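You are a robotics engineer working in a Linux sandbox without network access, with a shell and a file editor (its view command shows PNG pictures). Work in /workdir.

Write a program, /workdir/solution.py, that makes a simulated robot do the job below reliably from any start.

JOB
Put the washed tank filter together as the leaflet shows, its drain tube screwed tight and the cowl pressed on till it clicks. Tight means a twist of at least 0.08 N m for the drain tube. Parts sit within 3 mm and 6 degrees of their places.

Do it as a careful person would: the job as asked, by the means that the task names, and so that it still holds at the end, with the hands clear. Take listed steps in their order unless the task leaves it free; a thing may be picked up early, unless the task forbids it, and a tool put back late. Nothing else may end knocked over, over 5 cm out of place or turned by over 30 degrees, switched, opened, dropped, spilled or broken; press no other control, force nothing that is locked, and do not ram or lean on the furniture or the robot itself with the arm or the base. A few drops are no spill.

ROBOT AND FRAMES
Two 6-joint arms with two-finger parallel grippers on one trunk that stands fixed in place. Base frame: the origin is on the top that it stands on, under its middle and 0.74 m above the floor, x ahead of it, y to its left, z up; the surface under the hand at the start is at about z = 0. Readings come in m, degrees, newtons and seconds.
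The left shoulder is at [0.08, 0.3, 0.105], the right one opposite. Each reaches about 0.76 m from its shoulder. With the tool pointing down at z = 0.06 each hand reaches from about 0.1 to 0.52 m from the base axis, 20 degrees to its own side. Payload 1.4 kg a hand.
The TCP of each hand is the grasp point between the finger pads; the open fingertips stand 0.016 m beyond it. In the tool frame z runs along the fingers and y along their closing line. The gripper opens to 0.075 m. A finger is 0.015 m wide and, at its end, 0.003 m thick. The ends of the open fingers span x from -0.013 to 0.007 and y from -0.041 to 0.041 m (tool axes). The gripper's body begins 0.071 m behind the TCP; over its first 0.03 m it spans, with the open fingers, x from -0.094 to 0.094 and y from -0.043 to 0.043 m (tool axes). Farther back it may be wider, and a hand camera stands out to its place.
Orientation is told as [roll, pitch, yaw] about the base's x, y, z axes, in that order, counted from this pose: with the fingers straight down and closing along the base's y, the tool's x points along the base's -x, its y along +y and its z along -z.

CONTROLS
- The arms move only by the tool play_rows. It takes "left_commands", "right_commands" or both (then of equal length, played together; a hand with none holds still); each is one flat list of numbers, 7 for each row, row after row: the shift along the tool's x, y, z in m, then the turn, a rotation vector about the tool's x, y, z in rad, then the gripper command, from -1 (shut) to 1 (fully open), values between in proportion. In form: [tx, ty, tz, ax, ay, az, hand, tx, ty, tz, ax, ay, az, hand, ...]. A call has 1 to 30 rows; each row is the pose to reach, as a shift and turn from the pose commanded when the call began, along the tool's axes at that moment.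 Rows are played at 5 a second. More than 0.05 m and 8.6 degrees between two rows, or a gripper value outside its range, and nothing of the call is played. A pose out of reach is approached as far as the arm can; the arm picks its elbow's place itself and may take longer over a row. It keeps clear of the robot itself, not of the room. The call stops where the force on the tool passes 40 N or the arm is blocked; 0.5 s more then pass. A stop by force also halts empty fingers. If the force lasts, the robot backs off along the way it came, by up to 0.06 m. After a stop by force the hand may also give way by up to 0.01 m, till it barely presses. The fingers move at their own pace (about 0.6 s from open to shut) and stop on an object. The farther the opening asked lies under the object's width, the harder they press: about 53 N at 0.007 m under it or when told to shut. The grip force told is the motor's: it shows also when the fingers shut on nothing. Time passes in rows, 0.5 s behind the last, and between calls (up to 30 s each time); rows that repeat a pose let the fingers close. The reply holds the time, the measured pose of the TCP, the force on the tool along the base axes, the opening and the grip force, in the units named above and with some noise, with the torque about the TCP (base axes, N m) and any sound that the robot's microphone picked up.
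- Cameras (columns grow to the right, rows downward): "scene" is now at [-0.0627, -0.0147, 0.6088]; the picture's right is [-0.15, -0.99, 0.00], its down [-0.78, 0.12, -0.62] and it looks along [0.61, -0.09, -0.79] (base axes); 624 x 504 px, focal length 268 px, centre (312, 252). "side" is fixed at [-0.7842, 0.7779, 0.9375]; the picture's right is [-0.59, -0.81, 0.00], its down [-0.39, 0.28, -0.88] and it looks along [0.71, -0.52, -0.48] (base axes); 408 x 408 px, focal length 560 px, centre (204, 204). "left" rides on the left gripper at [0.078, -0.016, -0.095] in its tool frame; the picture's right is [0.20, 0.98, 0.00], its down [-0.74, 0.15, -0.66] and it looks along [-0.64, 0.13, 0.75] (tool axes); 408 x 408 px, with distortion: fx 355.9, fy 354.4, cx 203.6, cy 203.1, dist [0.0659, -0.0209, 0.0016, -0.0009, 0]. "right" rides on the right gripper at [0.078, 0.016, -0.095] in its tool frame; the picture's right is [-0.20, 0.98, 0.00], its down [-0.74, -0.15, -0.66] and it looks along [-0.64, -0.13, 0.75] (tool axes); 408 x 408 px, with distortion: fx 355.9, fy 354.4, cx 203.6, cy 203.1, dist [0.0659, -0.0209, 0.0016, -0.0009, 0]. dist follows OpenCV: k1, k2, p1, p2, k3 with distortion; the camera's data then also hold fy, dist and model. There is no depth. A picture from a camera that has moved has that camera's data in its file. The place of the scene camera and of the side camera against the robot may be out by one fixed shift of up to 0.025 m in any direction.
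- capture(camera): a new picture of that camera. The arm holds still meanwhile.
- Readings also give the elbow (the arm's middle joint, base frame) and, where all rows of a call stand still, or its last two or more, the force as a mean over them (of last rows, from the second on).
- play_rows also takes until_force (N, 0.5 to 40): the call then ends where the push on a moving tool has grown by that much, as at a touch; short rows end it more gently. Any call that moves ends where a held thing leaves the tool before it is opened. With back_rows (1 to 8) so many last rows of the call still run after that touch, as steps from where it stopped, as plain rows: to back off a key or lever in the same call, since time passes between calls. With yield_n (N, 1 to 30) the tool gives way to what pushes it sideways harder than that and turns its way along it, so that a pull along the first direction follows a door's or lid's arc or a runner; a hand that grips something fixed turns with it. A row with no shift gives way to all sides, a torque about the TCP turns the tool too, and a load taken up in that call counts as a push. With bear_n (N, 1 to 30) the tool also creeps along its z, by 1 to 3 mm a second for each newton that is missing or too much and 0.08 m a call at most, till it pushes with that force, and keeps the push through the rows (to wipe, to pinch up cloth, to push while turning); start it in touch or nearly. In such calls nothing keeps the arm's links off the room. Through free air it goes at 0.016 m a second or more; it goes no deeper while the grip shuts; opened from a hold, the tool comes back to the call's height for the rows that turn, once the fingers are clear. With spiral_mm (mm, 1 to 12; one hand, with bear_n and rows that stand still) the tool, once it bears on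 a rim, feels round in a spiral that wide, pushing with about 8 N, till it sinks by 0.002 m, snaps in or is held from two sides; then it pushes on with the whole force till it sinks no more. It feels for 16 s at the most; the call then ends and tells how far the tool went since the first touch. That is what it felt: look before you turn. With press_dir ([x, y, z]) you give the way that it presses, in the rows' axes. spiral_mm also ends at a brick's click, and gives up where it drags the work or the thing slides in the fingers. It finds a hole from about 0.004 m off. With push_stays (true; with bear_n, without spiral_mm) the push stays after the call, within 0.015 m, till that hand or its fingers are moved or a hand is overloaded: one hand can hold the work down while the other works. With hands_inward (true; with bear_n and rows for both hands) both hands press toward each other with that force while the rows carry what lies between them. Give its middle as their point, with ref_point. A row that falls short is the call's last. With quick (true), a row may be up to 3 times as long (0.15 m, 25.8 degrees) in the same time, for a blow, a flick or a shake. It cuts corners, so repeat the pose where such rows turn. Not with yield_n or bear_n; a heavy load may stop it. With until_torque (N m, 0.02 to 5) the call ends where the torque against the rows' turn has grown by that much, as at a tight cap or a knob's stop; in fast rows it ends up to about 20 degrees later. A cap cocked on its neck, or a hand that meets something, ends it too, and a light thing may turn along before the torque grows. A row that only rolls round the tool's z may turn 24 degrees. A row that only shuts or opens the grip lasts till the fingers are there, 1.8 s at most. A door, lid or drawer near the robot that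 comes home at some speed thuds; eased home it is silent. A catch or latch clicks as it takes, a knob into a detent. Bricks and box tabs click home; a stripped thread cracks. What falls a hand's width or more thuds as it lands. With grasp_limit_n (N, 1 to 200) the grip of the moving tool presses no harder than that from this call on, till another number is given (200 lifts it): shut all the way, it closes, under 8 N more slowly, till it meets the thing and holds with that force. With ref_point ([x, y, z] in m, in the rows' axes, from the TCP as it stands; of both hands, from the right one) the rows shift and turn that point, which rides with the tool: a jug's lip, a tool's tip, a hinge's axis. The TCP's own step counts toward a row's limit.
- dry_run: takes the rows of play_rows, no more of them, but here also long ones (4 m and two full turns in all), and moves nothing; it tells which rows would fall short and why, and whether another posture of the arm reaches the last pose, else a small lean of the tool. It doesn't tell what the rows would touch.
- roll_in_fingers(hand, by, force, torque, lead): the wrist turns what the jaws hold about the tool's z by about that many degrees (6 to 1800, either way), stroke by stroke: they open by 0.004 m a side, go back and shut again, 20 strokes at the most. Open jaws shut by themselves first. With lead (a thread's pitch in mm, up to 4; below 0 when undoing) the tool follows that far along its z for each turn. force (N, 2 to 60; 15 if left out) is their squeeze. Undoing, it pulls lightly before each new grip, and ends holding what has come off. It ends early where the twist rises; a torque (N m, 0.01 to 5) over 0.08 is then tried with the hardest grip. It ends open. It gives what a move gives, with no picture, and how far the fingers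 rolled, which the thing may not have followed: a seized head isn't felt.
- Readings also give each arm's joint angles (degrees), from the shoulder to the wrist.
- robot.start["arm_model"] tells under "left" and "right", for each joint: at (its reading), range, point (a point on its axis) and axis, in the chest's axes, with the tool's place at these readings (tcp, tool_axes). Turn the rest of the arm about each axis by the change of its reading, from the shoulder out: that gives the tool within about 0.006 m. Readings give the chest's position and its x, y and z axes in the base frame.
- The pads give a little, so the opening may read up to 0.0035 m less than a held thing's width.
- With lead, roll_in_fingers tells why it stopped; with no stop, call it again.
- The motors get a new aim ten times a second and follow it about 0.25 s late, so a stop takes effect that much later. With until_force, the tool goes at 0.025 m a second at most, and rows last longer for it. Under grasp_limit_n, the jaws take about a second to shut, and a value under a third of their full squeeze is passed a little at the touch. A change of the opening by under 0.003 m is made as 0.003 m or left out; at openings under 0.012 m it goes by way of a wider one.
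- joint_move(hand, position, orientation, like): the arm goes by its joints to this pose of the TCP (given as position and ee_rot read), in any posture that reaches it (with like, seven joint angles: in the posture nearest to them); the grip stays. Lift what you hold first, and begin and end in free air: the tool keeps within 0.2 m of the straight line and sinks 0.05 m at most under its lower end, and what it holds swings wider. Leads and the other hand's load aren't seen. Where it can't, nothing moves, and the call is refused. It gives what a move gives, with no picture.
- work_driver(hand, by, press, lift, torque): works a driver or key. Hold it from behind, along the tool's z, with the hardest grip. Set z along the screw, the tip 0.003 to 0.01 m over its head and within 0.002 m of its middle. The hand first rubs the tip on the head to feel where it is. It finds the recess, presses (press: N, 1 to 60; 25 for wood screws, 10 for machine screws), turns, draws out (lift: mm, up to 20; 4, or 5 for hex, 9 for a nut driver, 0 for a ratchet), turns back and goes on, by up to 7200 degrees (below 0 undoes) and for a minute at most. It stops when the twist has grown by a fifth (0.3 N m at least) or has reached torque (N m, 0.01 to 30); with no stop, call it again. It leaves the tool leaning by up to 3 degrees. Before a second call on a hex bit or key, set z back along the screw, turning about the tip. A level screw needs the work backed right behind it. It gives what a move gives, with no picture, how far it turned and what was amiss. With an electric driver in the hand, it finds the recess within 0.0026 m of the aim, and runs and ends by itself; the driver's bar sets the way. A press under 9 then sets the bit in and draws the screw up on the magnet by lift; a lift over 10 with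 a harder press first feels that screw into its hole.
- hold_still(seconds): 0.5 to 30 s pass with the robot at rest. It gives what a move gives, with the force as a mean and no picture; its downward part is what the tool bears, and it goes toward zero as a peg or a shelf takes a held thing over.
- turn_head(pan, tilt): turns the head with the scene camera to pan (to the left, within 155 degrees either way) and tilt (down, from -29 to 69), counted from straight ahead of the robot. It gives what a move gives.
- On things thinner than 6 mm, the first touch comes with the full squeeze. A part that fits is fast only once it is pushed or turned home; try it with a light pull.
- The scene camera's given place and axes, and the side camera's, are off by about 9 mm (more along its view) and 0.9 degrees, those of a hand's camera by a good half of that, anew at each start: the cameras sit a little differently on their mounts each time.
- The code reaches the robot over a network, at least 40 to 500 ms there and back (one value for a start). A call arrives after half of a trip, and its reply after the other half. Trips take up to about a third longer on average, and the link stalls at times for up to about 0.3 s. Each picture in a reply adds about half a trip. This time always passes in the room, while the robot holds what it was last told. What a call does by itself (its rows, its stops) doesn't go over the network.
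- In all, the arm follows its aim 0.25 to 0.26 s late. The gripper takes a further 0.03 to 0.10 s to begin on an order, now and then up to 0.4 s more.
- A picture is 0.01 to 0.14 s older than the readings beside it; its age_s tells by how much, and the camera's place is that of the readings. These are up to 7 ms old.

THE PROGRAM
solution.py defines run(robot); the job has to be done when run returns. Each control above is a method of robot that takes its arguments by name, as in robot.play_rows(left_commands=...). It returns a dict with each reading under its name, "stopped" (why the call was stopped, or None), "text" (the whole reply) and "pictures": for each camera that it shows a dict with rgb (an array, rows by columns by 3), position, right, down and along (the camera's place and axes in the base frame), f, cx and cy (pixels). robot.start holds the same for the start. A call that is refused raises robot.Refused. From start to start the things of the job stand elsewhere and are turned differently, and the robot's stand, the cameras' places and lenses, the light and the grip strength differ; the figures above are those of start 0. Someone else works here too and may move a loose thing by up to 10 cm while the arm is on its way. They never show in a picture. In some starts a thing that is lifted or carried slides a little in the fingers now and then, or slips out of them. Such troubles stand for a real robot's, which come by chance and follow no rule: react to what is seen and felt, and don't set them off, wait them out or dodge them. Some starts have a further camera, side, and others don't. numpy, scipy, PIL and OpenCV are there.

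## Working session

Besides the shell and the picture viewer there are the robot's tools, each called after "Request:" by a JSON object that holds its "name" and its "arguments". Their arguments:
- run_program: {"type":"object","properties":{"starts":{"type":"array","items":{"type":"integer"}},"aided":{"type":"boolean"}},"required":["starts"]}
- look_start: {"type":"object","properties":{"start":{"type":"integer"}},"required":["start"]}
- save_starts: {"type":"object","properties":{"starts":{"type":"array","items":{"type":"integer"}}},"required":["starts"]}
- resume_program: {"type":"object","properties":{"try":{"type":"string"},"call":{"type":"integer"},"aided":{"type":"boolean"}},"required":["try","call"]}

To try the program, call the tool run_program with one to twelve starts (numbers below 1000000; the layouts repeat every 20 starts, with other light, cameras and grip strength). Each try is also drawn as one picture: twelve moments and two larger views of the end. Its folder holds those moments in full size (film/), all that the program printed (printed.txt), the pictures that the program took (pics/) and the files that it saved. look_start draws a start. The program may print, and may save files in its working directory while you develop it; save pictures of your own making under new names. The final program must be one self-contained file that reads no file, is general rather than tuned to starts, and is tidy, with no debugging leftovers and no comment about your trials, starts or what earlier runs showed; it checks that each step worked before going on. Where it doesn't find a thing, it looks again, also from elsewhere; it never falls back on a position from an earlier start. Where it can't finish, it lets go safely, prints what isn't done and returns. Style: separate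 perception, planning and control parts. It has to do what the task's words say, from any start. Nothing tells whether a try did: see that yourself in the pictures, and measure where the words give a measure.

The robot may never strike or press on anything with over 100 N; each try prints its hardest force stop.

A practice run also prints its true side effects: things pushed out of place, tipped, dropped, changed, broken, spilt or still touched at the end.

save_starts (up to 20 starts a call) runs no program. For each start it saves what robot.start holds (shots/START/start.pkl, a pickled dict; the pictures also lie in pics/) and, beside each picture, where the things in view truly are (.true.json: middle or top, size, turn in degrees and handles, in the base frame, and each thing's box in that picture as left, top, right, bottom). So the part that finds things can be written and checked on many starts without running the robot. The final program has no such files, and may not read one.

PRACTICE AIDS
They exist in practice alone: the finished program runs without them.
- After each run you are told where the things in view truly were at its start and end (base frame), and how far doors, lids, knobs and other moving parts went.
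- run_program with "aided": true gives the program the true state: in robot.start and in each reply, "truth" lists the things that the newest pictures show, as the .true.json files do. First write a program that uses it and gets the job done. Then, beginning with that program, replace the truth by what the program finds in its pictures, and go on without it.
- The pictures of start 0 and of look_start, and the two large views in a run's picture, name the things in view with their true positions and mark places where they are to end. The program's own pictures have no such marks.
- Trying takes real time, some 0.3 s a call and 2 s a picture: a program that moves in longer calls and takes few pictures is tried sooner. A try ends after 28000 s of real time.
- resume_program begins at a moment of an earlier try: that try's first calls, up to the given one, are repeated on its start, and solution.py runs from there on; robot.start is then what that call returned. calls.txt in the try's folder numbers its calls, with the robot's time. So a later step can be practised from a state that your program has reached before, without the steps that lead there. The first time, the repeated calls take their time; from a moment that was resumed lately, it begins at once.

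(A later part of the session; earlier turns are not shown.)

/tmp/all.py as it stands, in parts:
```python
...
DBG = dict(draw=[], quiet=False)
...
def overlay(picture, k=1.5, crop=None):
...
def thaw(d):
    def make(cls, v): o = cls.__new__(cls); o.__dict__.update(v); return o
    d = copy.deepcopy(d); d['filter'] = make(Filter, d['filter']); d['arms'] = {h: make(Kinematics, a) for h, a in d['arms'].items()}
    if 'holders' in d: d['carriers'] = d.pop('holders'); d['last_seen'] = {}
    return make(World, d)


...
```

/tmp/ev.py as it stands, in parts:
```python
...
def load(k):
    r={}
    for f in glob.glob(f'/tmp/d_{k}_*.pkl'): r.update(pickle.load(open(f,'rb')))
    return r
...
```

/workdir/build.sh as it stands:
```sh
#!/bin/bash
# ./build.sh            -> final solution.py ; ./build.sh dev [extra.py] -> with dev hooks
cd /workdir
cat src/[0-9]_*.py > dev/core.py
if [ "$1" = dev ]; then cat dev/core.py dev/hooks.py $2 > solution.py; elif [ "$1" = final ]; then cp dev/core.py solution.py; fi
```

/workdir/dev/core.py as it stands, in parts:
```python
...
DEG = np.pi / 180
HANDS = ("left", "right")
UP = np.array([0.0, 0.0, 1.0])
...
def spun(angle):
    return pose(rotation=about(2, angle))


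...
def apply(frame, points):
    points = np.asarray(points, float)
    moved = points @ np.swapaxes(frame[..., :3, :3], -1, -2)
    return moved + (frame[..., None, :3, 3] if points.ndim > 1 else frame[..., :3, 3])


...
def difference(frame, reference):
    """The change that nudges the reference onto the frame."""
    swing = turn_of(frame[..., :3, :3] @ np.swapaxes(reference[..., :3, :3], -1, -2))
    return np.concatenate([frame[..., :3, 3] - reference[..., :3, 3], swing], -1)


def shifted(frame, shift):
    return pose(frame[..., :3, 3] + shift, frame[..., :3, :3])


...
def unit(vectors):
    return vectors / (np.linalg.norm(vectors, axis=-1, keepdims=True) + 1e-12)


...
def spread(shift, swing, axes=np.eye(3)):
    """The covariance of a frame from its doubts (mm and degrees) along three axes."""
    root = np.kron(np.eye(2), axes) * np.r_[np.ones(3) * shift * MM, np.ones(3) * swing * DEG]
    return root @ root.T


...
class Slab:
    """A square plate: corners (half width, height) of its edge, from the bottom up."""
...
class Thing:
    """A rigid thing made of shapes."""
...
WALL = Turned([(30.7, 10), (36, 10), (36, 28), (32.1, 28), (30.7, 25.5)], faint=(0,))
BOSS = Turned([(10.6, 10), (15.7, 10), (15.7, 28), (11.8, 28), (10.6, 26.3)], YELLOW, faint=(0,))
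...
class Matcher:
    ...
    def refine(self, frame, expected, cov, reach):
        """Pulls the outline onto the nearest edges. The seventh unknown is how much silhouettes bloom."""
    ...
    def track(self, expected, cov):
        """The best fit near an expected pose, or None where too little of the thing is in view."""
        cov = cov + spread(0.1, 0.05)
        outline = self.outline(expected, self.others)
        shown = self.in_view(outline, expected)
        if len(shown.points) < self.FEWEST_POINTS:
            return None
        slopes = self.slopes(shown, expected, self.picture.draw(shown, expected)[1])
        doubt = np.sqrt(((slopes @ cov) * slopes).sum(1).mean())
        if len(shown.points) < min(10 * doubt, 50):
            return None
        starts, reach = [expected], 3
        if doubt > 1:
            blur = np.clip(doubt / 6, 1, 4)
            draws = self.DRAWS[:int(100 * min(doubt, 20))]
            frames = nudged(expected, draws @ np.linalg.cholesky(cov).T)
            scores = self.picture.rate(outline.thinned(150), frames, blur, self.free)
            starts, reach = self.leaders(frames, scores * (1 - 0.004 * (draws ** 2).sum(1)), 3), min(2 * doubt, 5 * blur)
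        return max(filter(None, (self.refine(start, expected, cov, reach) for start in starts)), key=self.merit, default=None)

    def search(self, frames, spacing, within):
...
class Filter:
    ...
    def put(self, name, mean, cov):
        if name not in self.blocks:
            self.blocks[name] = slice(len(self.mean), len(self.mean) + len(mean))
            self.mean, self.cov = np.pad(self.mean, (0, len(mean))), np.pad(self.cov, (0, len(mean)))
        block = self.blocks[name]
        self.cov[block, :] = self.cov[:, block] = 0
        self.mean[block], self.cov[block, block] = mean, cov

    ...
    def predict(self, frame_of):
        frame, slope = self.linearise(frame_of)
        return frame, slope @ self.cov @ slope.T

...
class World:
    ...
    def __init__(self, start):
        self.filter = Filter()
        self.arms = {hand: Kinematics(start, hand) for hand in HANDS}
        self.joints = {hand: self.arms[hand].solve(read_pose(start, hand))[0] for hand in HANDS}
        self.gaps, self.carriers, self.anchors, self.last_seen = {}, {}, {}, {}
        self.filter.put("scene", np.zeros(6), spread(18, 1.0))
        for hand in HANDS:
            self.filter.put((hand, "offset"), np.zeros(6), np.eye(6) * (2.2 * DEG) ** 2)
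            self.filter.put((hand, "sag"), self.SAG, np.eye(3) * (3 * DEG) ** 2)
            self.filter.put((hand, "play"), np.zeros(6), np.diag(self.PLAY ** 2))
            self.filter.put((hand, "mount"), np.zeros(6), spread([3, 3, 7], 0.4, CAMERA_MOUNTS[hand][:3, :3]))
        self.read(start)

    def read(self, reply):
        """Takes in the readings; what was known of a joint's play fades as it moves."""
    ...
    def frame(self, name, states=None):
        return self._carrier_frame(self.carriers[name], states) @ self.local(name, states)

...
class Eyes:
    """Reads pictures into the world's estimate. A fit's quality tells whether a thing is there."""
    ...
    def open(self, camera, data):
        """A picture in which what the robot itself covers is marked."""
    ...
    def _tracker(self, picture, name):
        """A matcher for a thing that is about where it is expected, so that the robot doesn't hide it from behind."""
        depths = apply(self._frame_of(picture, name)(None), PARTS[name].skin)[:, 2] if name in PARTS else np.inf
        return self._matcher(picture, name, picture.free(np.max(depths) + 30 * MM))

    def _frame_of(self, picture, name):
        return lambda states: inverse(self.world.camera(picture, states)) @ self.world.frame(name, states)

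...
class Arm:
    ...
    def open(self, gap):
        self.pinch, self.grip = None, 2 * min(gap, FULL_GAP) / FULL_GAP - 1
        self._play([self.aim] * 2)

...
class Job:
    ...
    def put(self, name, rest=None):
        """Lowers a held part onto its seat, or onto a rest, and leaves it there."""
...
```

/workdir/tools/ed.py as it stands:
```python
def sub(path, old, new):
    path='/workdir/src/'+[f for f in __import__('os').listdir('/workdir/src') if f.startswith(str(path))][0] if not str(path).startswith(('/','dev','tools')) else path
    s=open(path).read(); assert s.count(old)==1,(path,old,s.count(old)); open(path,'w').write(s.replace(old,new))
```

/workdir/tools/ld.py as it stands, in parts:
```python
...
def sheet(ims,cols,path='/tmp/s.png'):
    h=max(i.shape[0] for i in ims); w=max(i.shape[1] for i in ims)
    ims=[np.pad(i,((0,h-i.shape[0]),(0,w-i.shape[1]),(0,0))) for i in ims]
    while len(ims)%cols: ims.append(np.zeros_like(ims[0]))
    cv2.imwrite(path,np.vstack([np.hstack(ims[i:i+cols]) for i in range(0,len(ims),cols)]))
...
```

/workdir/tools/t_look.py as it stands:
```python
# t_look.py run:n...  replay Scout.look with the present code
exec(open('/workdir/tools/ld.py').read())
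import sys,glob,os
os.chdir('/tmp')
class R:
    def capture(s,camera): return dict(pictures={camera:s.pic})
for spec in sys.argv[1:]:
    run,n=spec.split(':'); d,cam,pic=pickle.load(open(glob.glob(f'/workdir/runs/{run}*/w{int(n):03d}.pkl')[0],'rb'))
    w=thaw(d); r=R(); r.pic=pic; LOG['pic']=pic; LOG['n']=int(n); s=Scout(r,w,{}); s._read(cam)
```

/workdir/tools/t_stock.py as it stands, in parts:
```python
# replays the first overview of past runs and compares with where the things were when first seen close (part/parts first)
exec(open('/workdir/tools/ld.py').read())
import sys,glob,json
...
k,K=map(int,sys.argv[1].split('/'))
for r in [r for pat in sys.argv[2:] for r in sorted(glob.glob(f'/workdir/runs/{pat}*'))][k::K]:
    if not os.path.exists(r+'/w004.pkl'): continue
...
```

View /tmp/s.png

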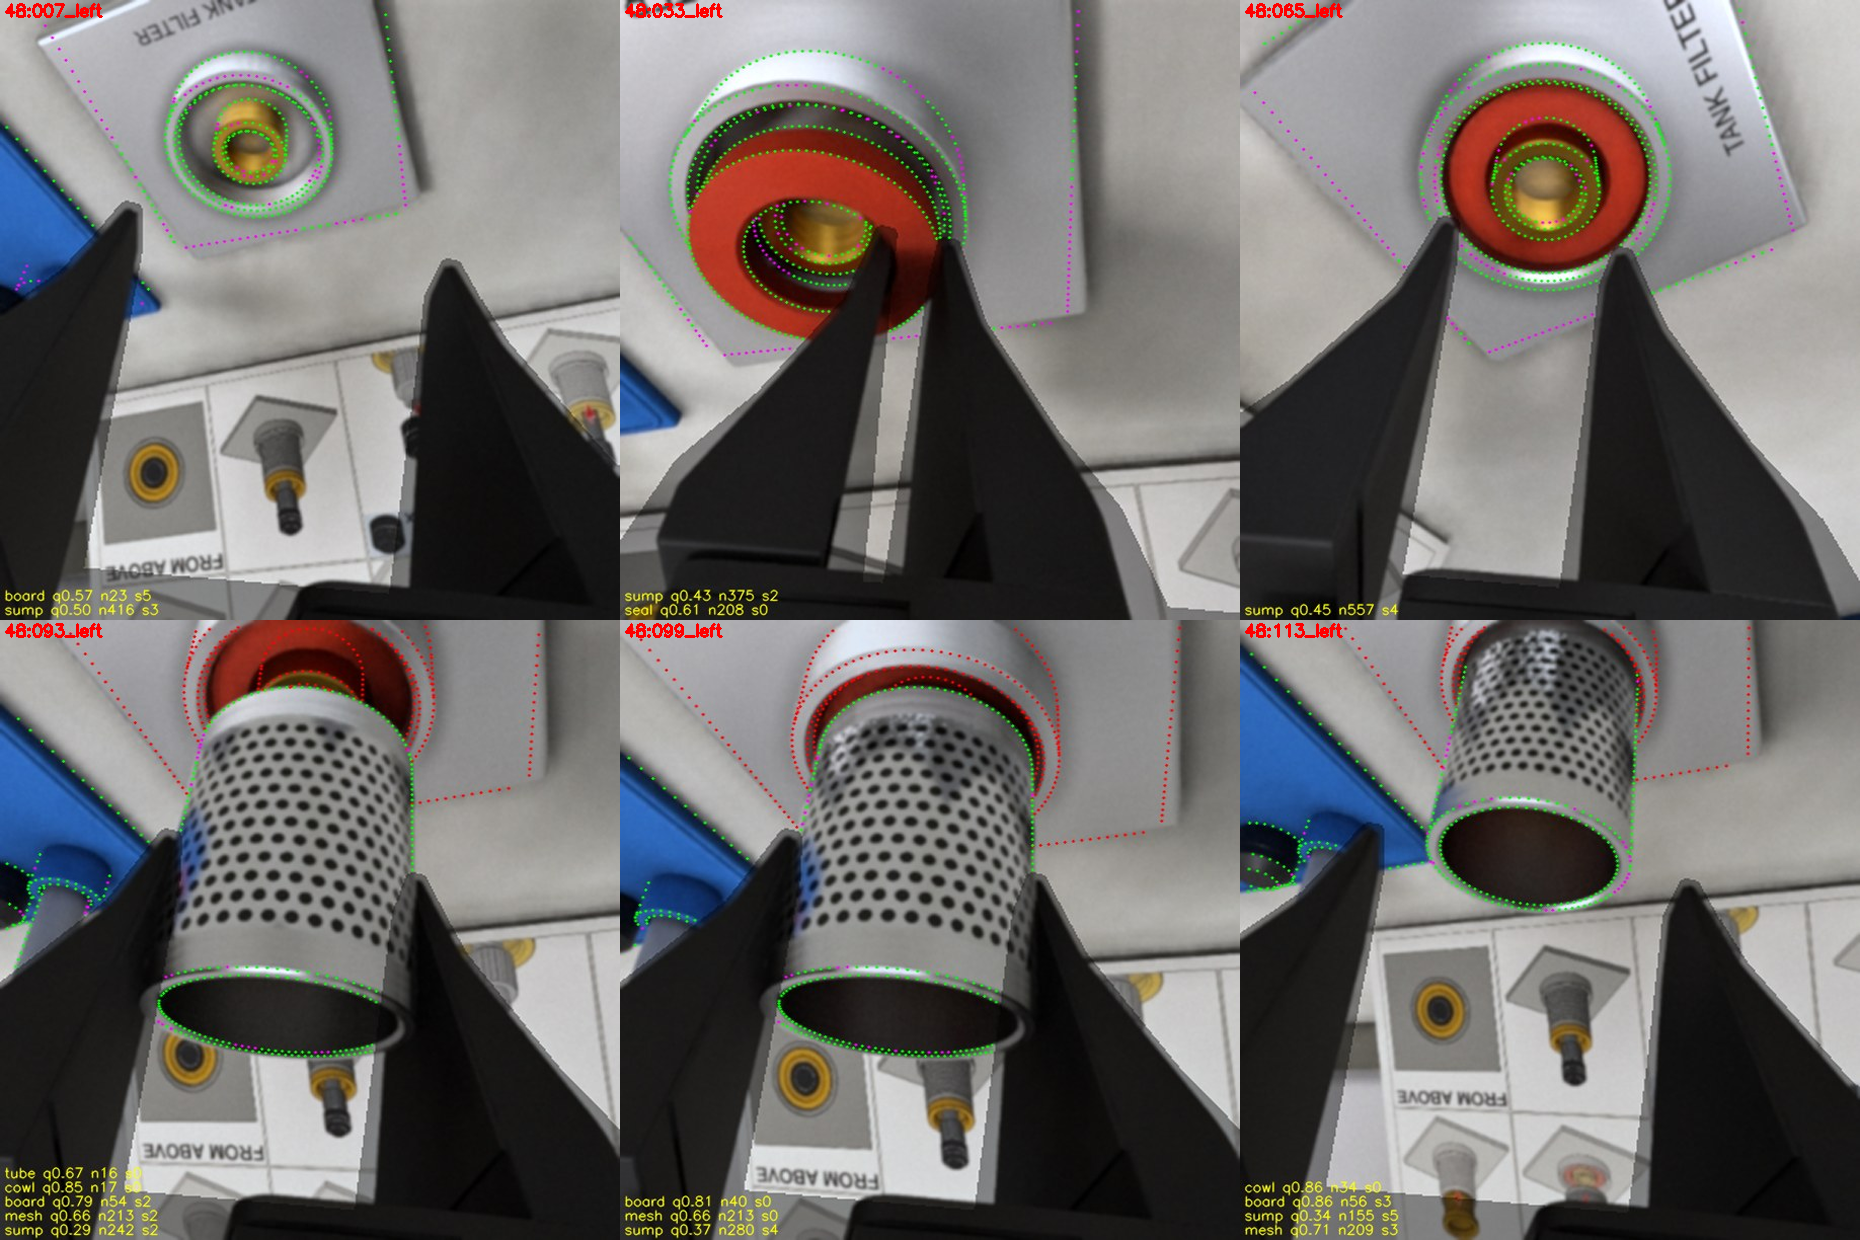

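```bash
cd /workdir && cat > tools/t_plate.py <<'E'
# best half width of the sump's plate in the first close view of each run
exec(open('/workdir/tools/ld.py').read())
import sys,glob
DBG['mute']=True
k,K=map(int,sys.argv[1].split('/'))
rs=sorted([r for pat in sys.argv[2:] for r in glob.glob(f'/workdir/runs/{pat}*')],key=lambda r:(int(r.split('start')[1])%20,r))
for r in rs[k::K]:
    for f in sorted(glob.glob(r+'/w0*.pkl'))[:8]:
        d,cam,pic=pickle.load(open(f,'rb'))
        if cam=='scene' or 'sump' not in d['carriers']: continue
        w=thaw(d)
        for h in HANDS:
            if (h,'sag') not in w.filter.blocks: w.filter.put((h,'sag'),np.zeros(3),np.eye(3)*1e-8)
        e=Eyes(w); p=e.open(cam,pic); ex,cov=w.filter.predict(e._frame_of(p,'sump'))
        m=e._tracker(p,'sump'); m.thing=Thing(WALL,BOSS); s=m.track(ex,cov)
        if not s or s.count<200 or s.quality<.5: continue
        out=[]
        for half in np.arange(61,73,.5):
            m.thing=Thing(Slab([(half-.5,0),(half,1),(half,9),(half-1,10)]),WALL,BOSS)
            t=max(filter(None,[m.track(s.frame@spun(a*DEG),spread([1,1,2],1)) for a in (-3,0,3)]),key=lambda t:t.quality)
            out.append((t.quality,half))
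        s0=r.split('start')[1]
        print(int(s0)%20,r[-12:],f[-7:-4],cam,'rings %.2f'%s.quality,'best %.2f at %.1f'%max(out),'at65 %.2f'%out[8][0],flush=True); break
E
(timeout 550 python tools/t_plate.py 0/2 037 038 039 040 > /tmp/a.txt 2>&1 &); timeout 550 python tools/t_plate.py 1/2 037 038 039 040 > /tmp/b.txt 2>&1; sleep 10; sort -n /tmp/a.txt /tmp/b.txt
```

```text
0 040_start160 007 left rings 0.66 best 0.65 at 65.0 at65 0.65
1 037_start121 007 left rings 0.74 best 0.71 at 65.5 at65 0.67
1 038_start141 007 left rings 0.69 best 0.74 at 65.0 at65 0.74
1 040_start161 007 left rings 0.70 best 0.79 at 65.0 at65 0.79
3 038_start143 007 left rings 0.66 best 0.64 at 65.5 at65 0.63
4 /039_start84 007 left rings 0.67 best 0.67 at 64.5 at65 0.66
4 037_start104 007 left rings 0.63 best 0.64 at 65.5 at65 0.60
4 037_start124 007 left rings 0.60 best 0.65 at 65.5 at65 0.61
4 039_start144 007 left rings 0.67 best 0.68 at 65.5 at65 0.64
5 039_start145 007 left rings 0.64 best 0.65 at 65.5 at65 0.58
6 039_start146 007 left rings 0.64 best 0.64 at 65.5 at65 0.61
7 037_start127 007 left rings 0.64 best 0.64 at 66.0 at65 0.60
7 038_start147 007 left rings 0.69 best 0.72 at 65.0 at65 0.72
7 040_start167 007 left rings 0.69 best 0.68 at 65.5 at65 0.67
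8 039_start148 007 left rings 0.66 best 0.66 at 65.5 at65 0.63
8 040_start148 007 left rings 0.68 best 0.56 at 68.0 at65 0.50
9 039_start149 007 left rings 0.67 best 0.70 at 65.5 at65 0.63
9 040_start169 007 left rings 0.62 best 0.64 at 64.5 at65 0.64
10 038_start130 007 left rings 0.70 best 0.64 at 65.5 at65 0.62
10 040_start170 007 left rings 0.69 best 0.69 at 65.5 at65 0.67
12 037_start112 007 left rings 0.66 best 0.69 at 65.0 at65 0.69
12 038_start132 010 right rings 0.67 best 0.68 at 66.0 at65 0.60
12 039_start132 007 left rings 0.66 best 0.70 at 65.5 at65 0.65
12 039_start152 010 left rings 0.68 best 0.54 at 70.0 at65 0.51
12 040_start152 007 left rings 0.64 best 0.52 at 70.0 at65 0.49
13 037_start113 007 left rings 0.60 best 0.67 at 65.0 at65 0.67
13 038_start133 007 left rings 0.73 best 0.70 at 65.0 at65 0.70
13 039_start133 007 left rings 0.71 best 0.75 at 65.0 at65 0.75
13 039_start153 007 left rings 0.64 best 0.67 at 65.0 at65 0.67
13 040_start153 007 left rings 0.66 best 0.68 at 65.0 at65 0.68
14 037_start114 007 left rings 0.72 best 0.71 at 65.0 at65 0.71
14 038_start134 007 left rings 0.68 best 0.68 at 65.0 at65 0.68
14 040_start174 007 left rings 0.72 best 0.69 at 66.0 at65 0.68
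15 037_start115 007 left rings 0.65 best 0.66 at 64.5 at65 0.63
16 037_start116 007 left rings 0.64 best 0.66 at 65.5 at65 0.63
16 038_start136 007 left rings 0.64 best 0.58 at 65.0 at65 0.58
16 038_start156 007 left rings 0.66 best 0.70 at 66.0 at65 0.62
16 040_start176 007 left rings 0.64 best 0.60 at 65.0 at65 0.60
17 037_start117 007 left rings 0.63 best 0.63 at 66.0 at65 0.62
18 037_start118 007 left rings 0.64 best 0.70 at 66.0 at65 0.63
18 038_start138 010 right rings 0.72 best 0.66 at 65.5 at65 0.60
18 039_start138 007 left rings 0.70 best 0.76 at 65.5 at65 0.68
19 037_start119 007 left rings 0.71 best 0.77 at 66.0 at65 0.71
19 038_start139 007 left rings 0.65 best 0.71 at 66.0 at65 0.63
19 038_start159 010 right rings 0.63 best 0.65 at 66.0 at65 0.61
19 039_start159 007 left rings 0.67 best 0.65 at 65.5 at65 0.64
19 040_start159 007 left rings 0.68 best 0.66 at 66.0 at65 0.65
```

```bash
cd /workdir && cat > /tmp/dz.py <<'E'
exec(open('/workdir/tools/ld.py').read())
import sys,glob
DBG['mute']=True
for spec in sys.argv[1:]:
    run,n=spec.split(':'); d,cam,pic=pickle.load(open(f'/workdir/runs/{run}/w{int(n):03d}.pkl','rb')); w=thaw(d)
    e=Eyes(w); p=e.open(cam,pic); ex,cov=w.filter.predict(e._frame_of(p,'sump')); m=e._tracker(p,'sump'); s=m.track(ex,cov)
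    u=unit(s.frame[:3,3]); print(spec,'track q%.2f range %.1f sigma %.1f prior %.1f'%(s.quality,np.linalg.norm(s.frame[:3,3])*1e3,np.sqrt(u@cov[:3,:3]@u)*1e3,np.linalg.norm(ex[:3,3])*1e3))
    c=apply(s.frame,UP*.028); out=[]
    for k in np.arange(-.09,.061,.015):
        t=max((m.refine(shifted(s.frame@spun(a*DEG),c*k),ex,cov+spread(.1,.05),r) for a in (-2,0,2) for r in (3,)),key=lambda t:t.quality)
        out.append('%.0f:%.2f'%(np.linalg.norm(t.frame[:3,3])*1e3,t.quality))
    print('   ',' '.join(out))
E
python /tmp/dz.py 040_start148:7 040_start152:7 039_start152:10 039_start148:7 038_start136:7 040_start176:7 040_start161:7; grep -m2 "look left" runs/040_start152/trace.txt runs/039_start152/trace.txt | cut -c1-150
```

```text
040_start148:7 track q0.50 range 272.6 sigma 12.4 prior 283.8
    251:0.34 255:0.46 256:0.45 269:0.44 271:0.47 271:0.47 272:0.50 273:0.50 273:0.50 276:0.37 288:0.27
040_start152:7 track q0.49 range 278.4 sigma 12.1 prior 282.4
    258:0.36 258:0.36 264:0.43 277:0.49 278:0.49 278:0.50 279:0.51 279:0.51 278:0.59 280:0.55 281:0.53
039_start152:10 track q0.50 range 279.3 sigma 12.1 prior 282.7
    258:0.37 259:0.36 264:0.37 278:0.52 279:0.51 279:0.51 279:0.51 280:0.50 281:0.49 282:0.48 284:0.49
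039_start148:7 track q0.62 range 272.3 sigma 12.4 prior 284.1
    251:0.36 255:0.45 264:0.47 270:0.55 272:0.63 272:0.63 272:0.63 272:0.63 272:0.63 274:0.45 288:0.29
038_start136:7 track q0.58 range 322.8 sigma 12.7 prior 297.7
    296:0.37 300:0.39 318:0.53 322:0.58 323:0.58 323:0.58 323:0.58 323:0.57 323:0.58 323:0.57 324:0.56
040_start176:7 track q0.58 range 291.8 sigma 12.2 prior 288.0
    268:0.35 270:0.36 276:0.41 288:0.53 292:0.58 292:0.58 292:0.58 292:0.58 292:0.58 293:0.60 301:0.46
040_start161:7 track q0.72 range 232.5 sigma 9.6 prior 232.9
    215:0.40 215:0.40 220:0.33 232:0.68 233:0.72 233:0.72 233:0.72 233:0.72 233:0.73 234:0.79 234:0.77
runs/040_start152/trace.txt:  #7 look left corr [5.19 7.31 1.67]: sump q0.49 n409 s5 | tube q0.11 n50 s1
runs/040_start152/trace.txt:  #9 look left corr [-8.68 -2.09 -0.4 ]: basket q0.80 n142 s9 | board q0.73 n146 s19 | seal q0.69 n109 s4 | tube q0.73 n16
runs/039_start152/trace.txt:  #10 look left corr [4.81 8.59 2.84]: sump q0.56 n294 s4 | mesh q0.06 n101 s5 | tube q0.19 n49 s3
runs/039_start152/trace.txt:  #12 look left corr [-10.37  -3.49  -0.61]: basket q0.83 n150 s8 | board!(0.27) q0.76 n159 s3 | seal q0.74 n95 s31 | tube
```

```bash
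cd /workdir && cat > /tmp/dz2.py <<'E'
exec(open('/workdir/tools/ld.py').read())
import sys,glob
ims=[]
for spec in sys.argv[1:]:
    run,n=spec.split(':'); d,cam,pic=pickle.load(open(f'/workdir/runs/{run}/w{int(n):03d}.pkl','rb')); w=thaw(d)
    e=Eyes(w); p=e.open(cam,pic); ex,cov=w.filter.predict(e._frame_of(p,'sump')); m=e._tracker(p,'sump'); s=m.track(ex,cov)
    print(spec,'diff in sump axes',(np.kron(np.eye(2),ex[:3,:3].T)@difference(s.frame,ex))*np.r_[[1e3]*3,[1/DEG]*3],'sig',np.sqrt(np.diag(np.kron(np.eye(2),ex[:3,:3].T)@cov@np.kron(np.eye(2),ex[:3,:3])))*np.r_[[1e3]*3,[1/DEG]*3])
    for a in range(-10,11,2):
        DBG['mute']=True; t=m.refine(s.frame@spun(a*DEG),ex@spun(a*DEG),cov+spread(.1,.05),4.5); DBG['mute']=False; print('%d:%.2f'%(a,t.quality),end=' ')
    print()
    ims.append(overlay(p,2.7,(0,0,330,220))[0])
sheet(ims,2)
E
python /tmp/dz2.py 040_start148:7 039_start148:7 040_start152:7 039_start152:10
```

```text
040_start148:7 diff in sump axes [-28.86 -15.58  -0.42  -1.43   0.89  -1.99] sig [23.72 22.57 17.78  2.68  3.53  3.35]
-10:0.47 -8:0.46 -6:0.47 -4:0.49 -2:0.47 0:0.49 2:0.51 4:0.63 6:0.63 8:0.63 10:0.53 
039_start148:7 diff in sump axes [-28.96 -13.17   0.3   -1.56   1.07   2.55] sig [23.65 22.67 17.75  2.73  3.49  3.34]
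-10:0.45 -8:0.46 -6:0.45 -4:0.47 -2:0.52 0:0.63 2:0.64 4:0.63 6:0.52 8:0.50 10:0.48 
040_start152:7 diff in sump axes [-19.79 -22.23  -1.88   0.67  -0.37  -1.23] sig [23.63 22.28 17.35  2.67  3.54  3.31]
-10:0.43 -8:0.44 -6:0.47 -4:0.47 -2:0.47 0:0.48 2:0.52 4:0.60 6:0.60 8:0.66 10:0.51 
039_start152:10 diff in sump axes [-18.76 -23.59  -1.97   0.53  -0.32  -0.59] sig [23.63 22.19 17.37  2.64  3.56  3.28]
-10:0.45 -8:0.46 -6:0.48 -4:0.47 -2:0.49 0:0.49 2:0.51 4:0.61 6:0.61 8:0.61 10:0.61 
```

View /tmp/s.png

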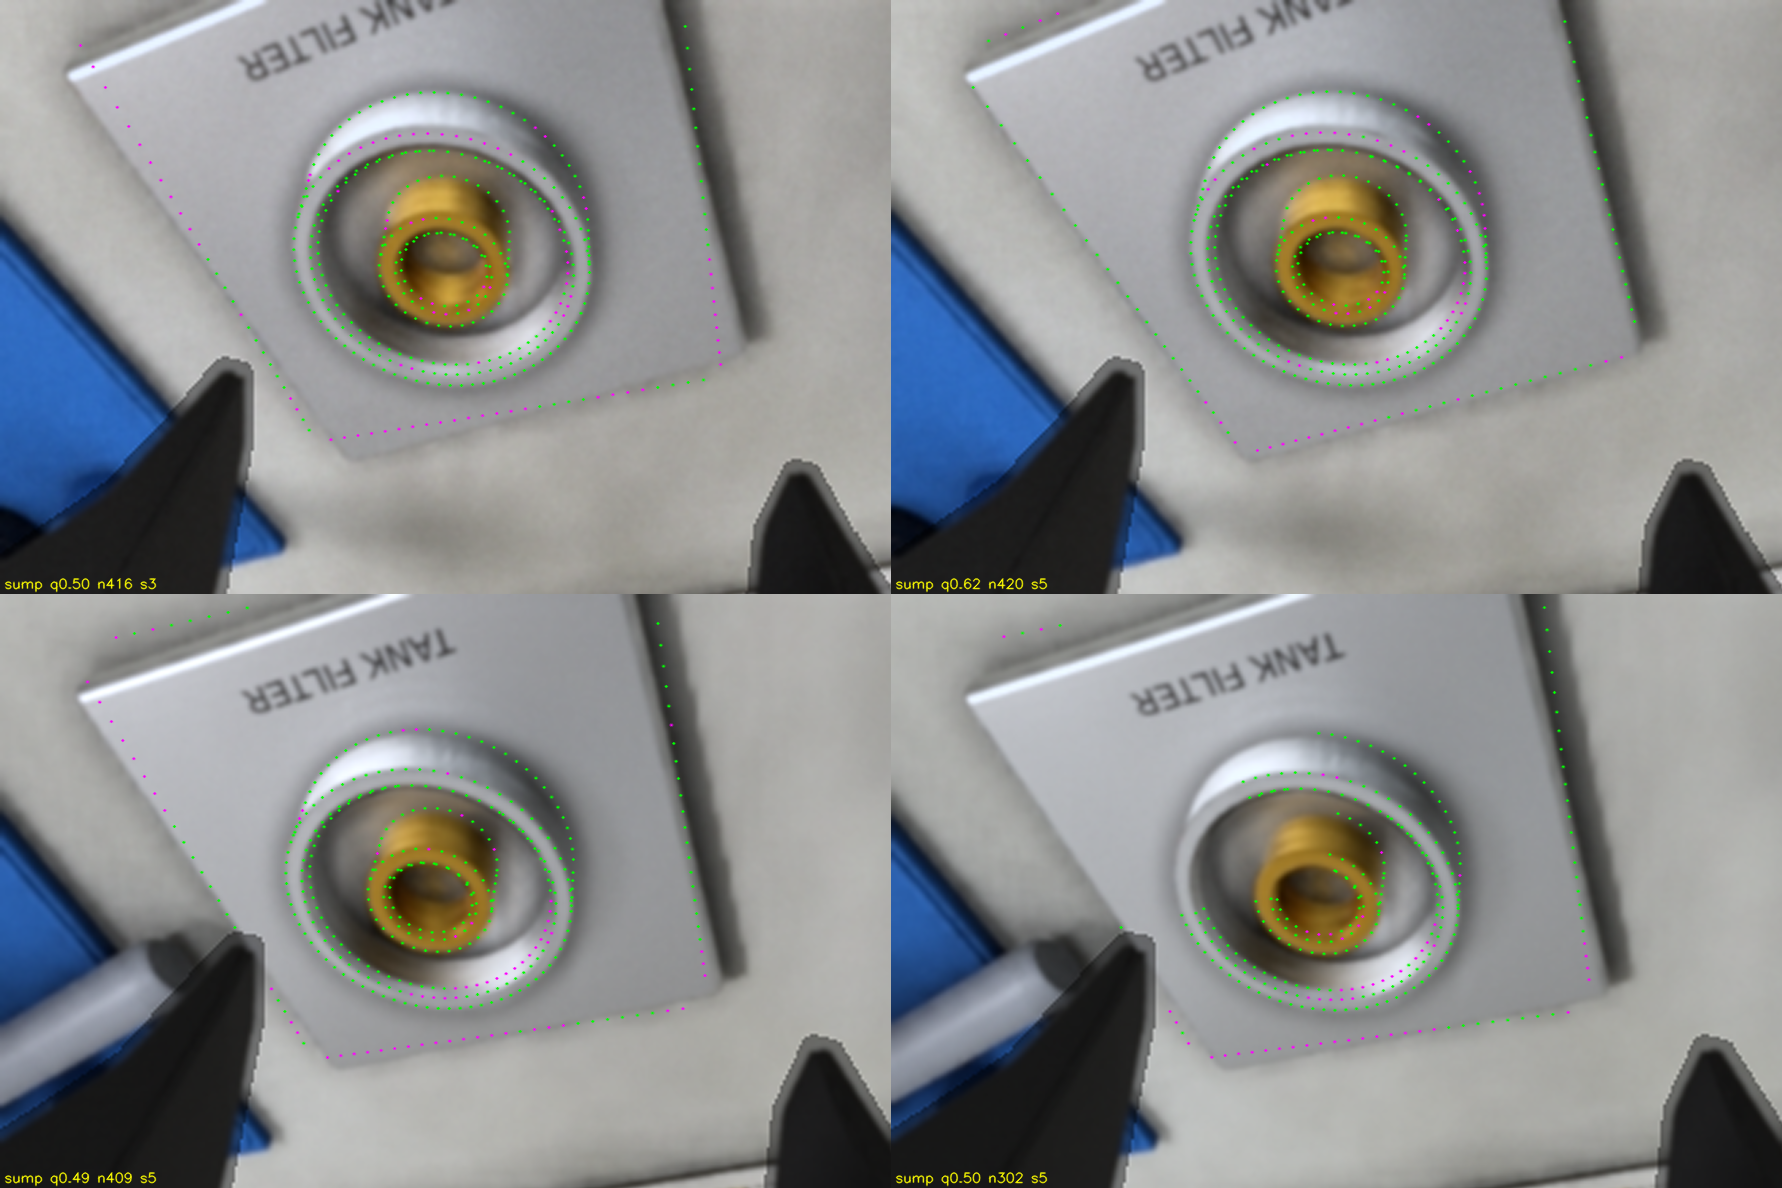

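```bash
cd /workdir && python - <<'E'
exec(open('/workdir/tools/ed.py').read())
sub(3,'''        return max(filter(None, (self.refine(start, expected, cov, reach) for start in starts)), key=self.merit, default=None)
''','''        best = self._best(self.refine(start, expected, cov, reach) for start in starts)
        if best is None or isinstance(self.thing, Part):
            return best
        return self._best([best, *(self.refine(start, expected, cov, 4.5) for start in self._respun(best.frame, cov))])

    @staticmethod
    def _respun(frame, cov):
        """The frame turned about its axis as far as is in doubt: rings fit at any turn, and a plate's edges are faint."""
        angles = np.arange(2 * DEG, 2.5 * np.sqrt(frame[:3, 2] @ cov[3:, 3:] @ frame[:3, 2]), 3 * DEG)
        return frame @ spun(np.r_[angles, -angles])

    def _best(self, sightings):
        return max(filter(None, sightings), key=self.merit, default=None)
''')
E
./build.sh dev; python tools/t_look.py 040_start148:7 040_start152:7 039_start152:10 040_start148:43 040_start148:93 040_start148:99 040_start176:7 038_start136:7 | grep look | cut -c1-150
python - <<'E'
import re,glob,numpy as np
for d in sorted(glob.glob('/workdir/runs/0[34][90]_*')):
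    try: t=open(d+'/trace.txt').read()
    except OSError: continue
    q=np.array([(float(a),int(b)) for a,b in re.findall(r'look (?:left|right) .*sump\S* q(\S+) n(\d+)',t)]); q=q[q[:,1]>150,0]
    if d[-12:-9]>='039': print(d[-12:],len(q),'median %.2f'%np.median(q),'low %d'%(q<=.4).sum(),end=' | ')
E
```

```text
  #7 look left corr [7.19 3.7  0.67]: sump q0.62 n418 s8 | board q0.68 n18 s2
  #7 look left corr [2.1  3.28 2.1 ]: sump q0.60 n410 s11 | tube q0.72 n45 s2
  #10 look left corr [6.08 8.53 1.2 ]: sump q0.51 n301 s5 | mesh q0.04 n109 s1 | tube q0.16 n41 s5
  #43 look left corr [-2.97  0.06 -2.07]: seal q0.62 n201 s0 | sump!(0.33) q0.55 n402 s4
  #93 look left corr [-1.36  1.29 -1.85]: sump q0.29 n242 s2 | mesh q0.66 n213 s2 | board q0.79 n54 s2 | cowl q0.85 n17 s0 | tube q0.67 n16 s0
  #99 look left corr [-0.38  0.25 -0.21]: sump q0.37 n280 s4 | mesh q0.66 n213 s0 | board q0.81 n40 s0
  #7 look left corr [-3.27 10.26  0.75]: sump q0.58 n406 s5 | board q0.98 n21 s1
  #7 look left corr [-15.45  10.32   1.89]: sump q0.58 n361 s6 | seal q0.74 n79 s1 | board q0.96 n34 s1 | cowl q0.81 n23 s0
039_start132 30 median 0.57 low 0 | 039_start133 30 median 0.52 low 1 | 039_start138 32 median 0.54 low 0 | 039_start144 30 median 0.53 low 0 | 039_start145 20 median 0.52 low 0 | 039_start146 33 median 0.50 low 0 | 039_start148 30 median 0.50 low 0 | 039_start149 25 median 0.50 low 0 | 039_start152 21 median 0.51 low 1 | 039_start153 25 median 0.57 low 2 | 039_start159 30 median 0.52 low 5 | 040_start138 78 median 0.59 low 0 | 040_start148 29 median 0.43 low 13 | 040_start152 27 median 0.57 low 1 | 040_start153 26 median 0.44 low 3 | 040_start159 27 median 0.55 low 5 | 040_start160 33 median 0.58 low 6 | 040_start161 18 median 0.61 low 0 | 040_start167 28 median 0.55 low 0 | 040_start169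 28 median 0.56 low 1 | 040_start170 29 median 0.54 low 0 | 040_start174 21 median 0.56 low 0 | 040_start176 29 median 0.52 low 0 | 
```

```bash
cd /workdir && ls && wc -l src/*.py && ls runs | tail -5
```

```text
build.sh
dev
pics
runs
shots
solution.py
src
start0
tools
   208 src/1_geometry.py
   237 src/2_models.py
   763 src/3_perception.py
   373 src/4_planning.py
   316 src/5_control.py
   339 src/6_job.py
  2236 total
040_start167
040_start169
040_start170
040_start174
040_start176
```

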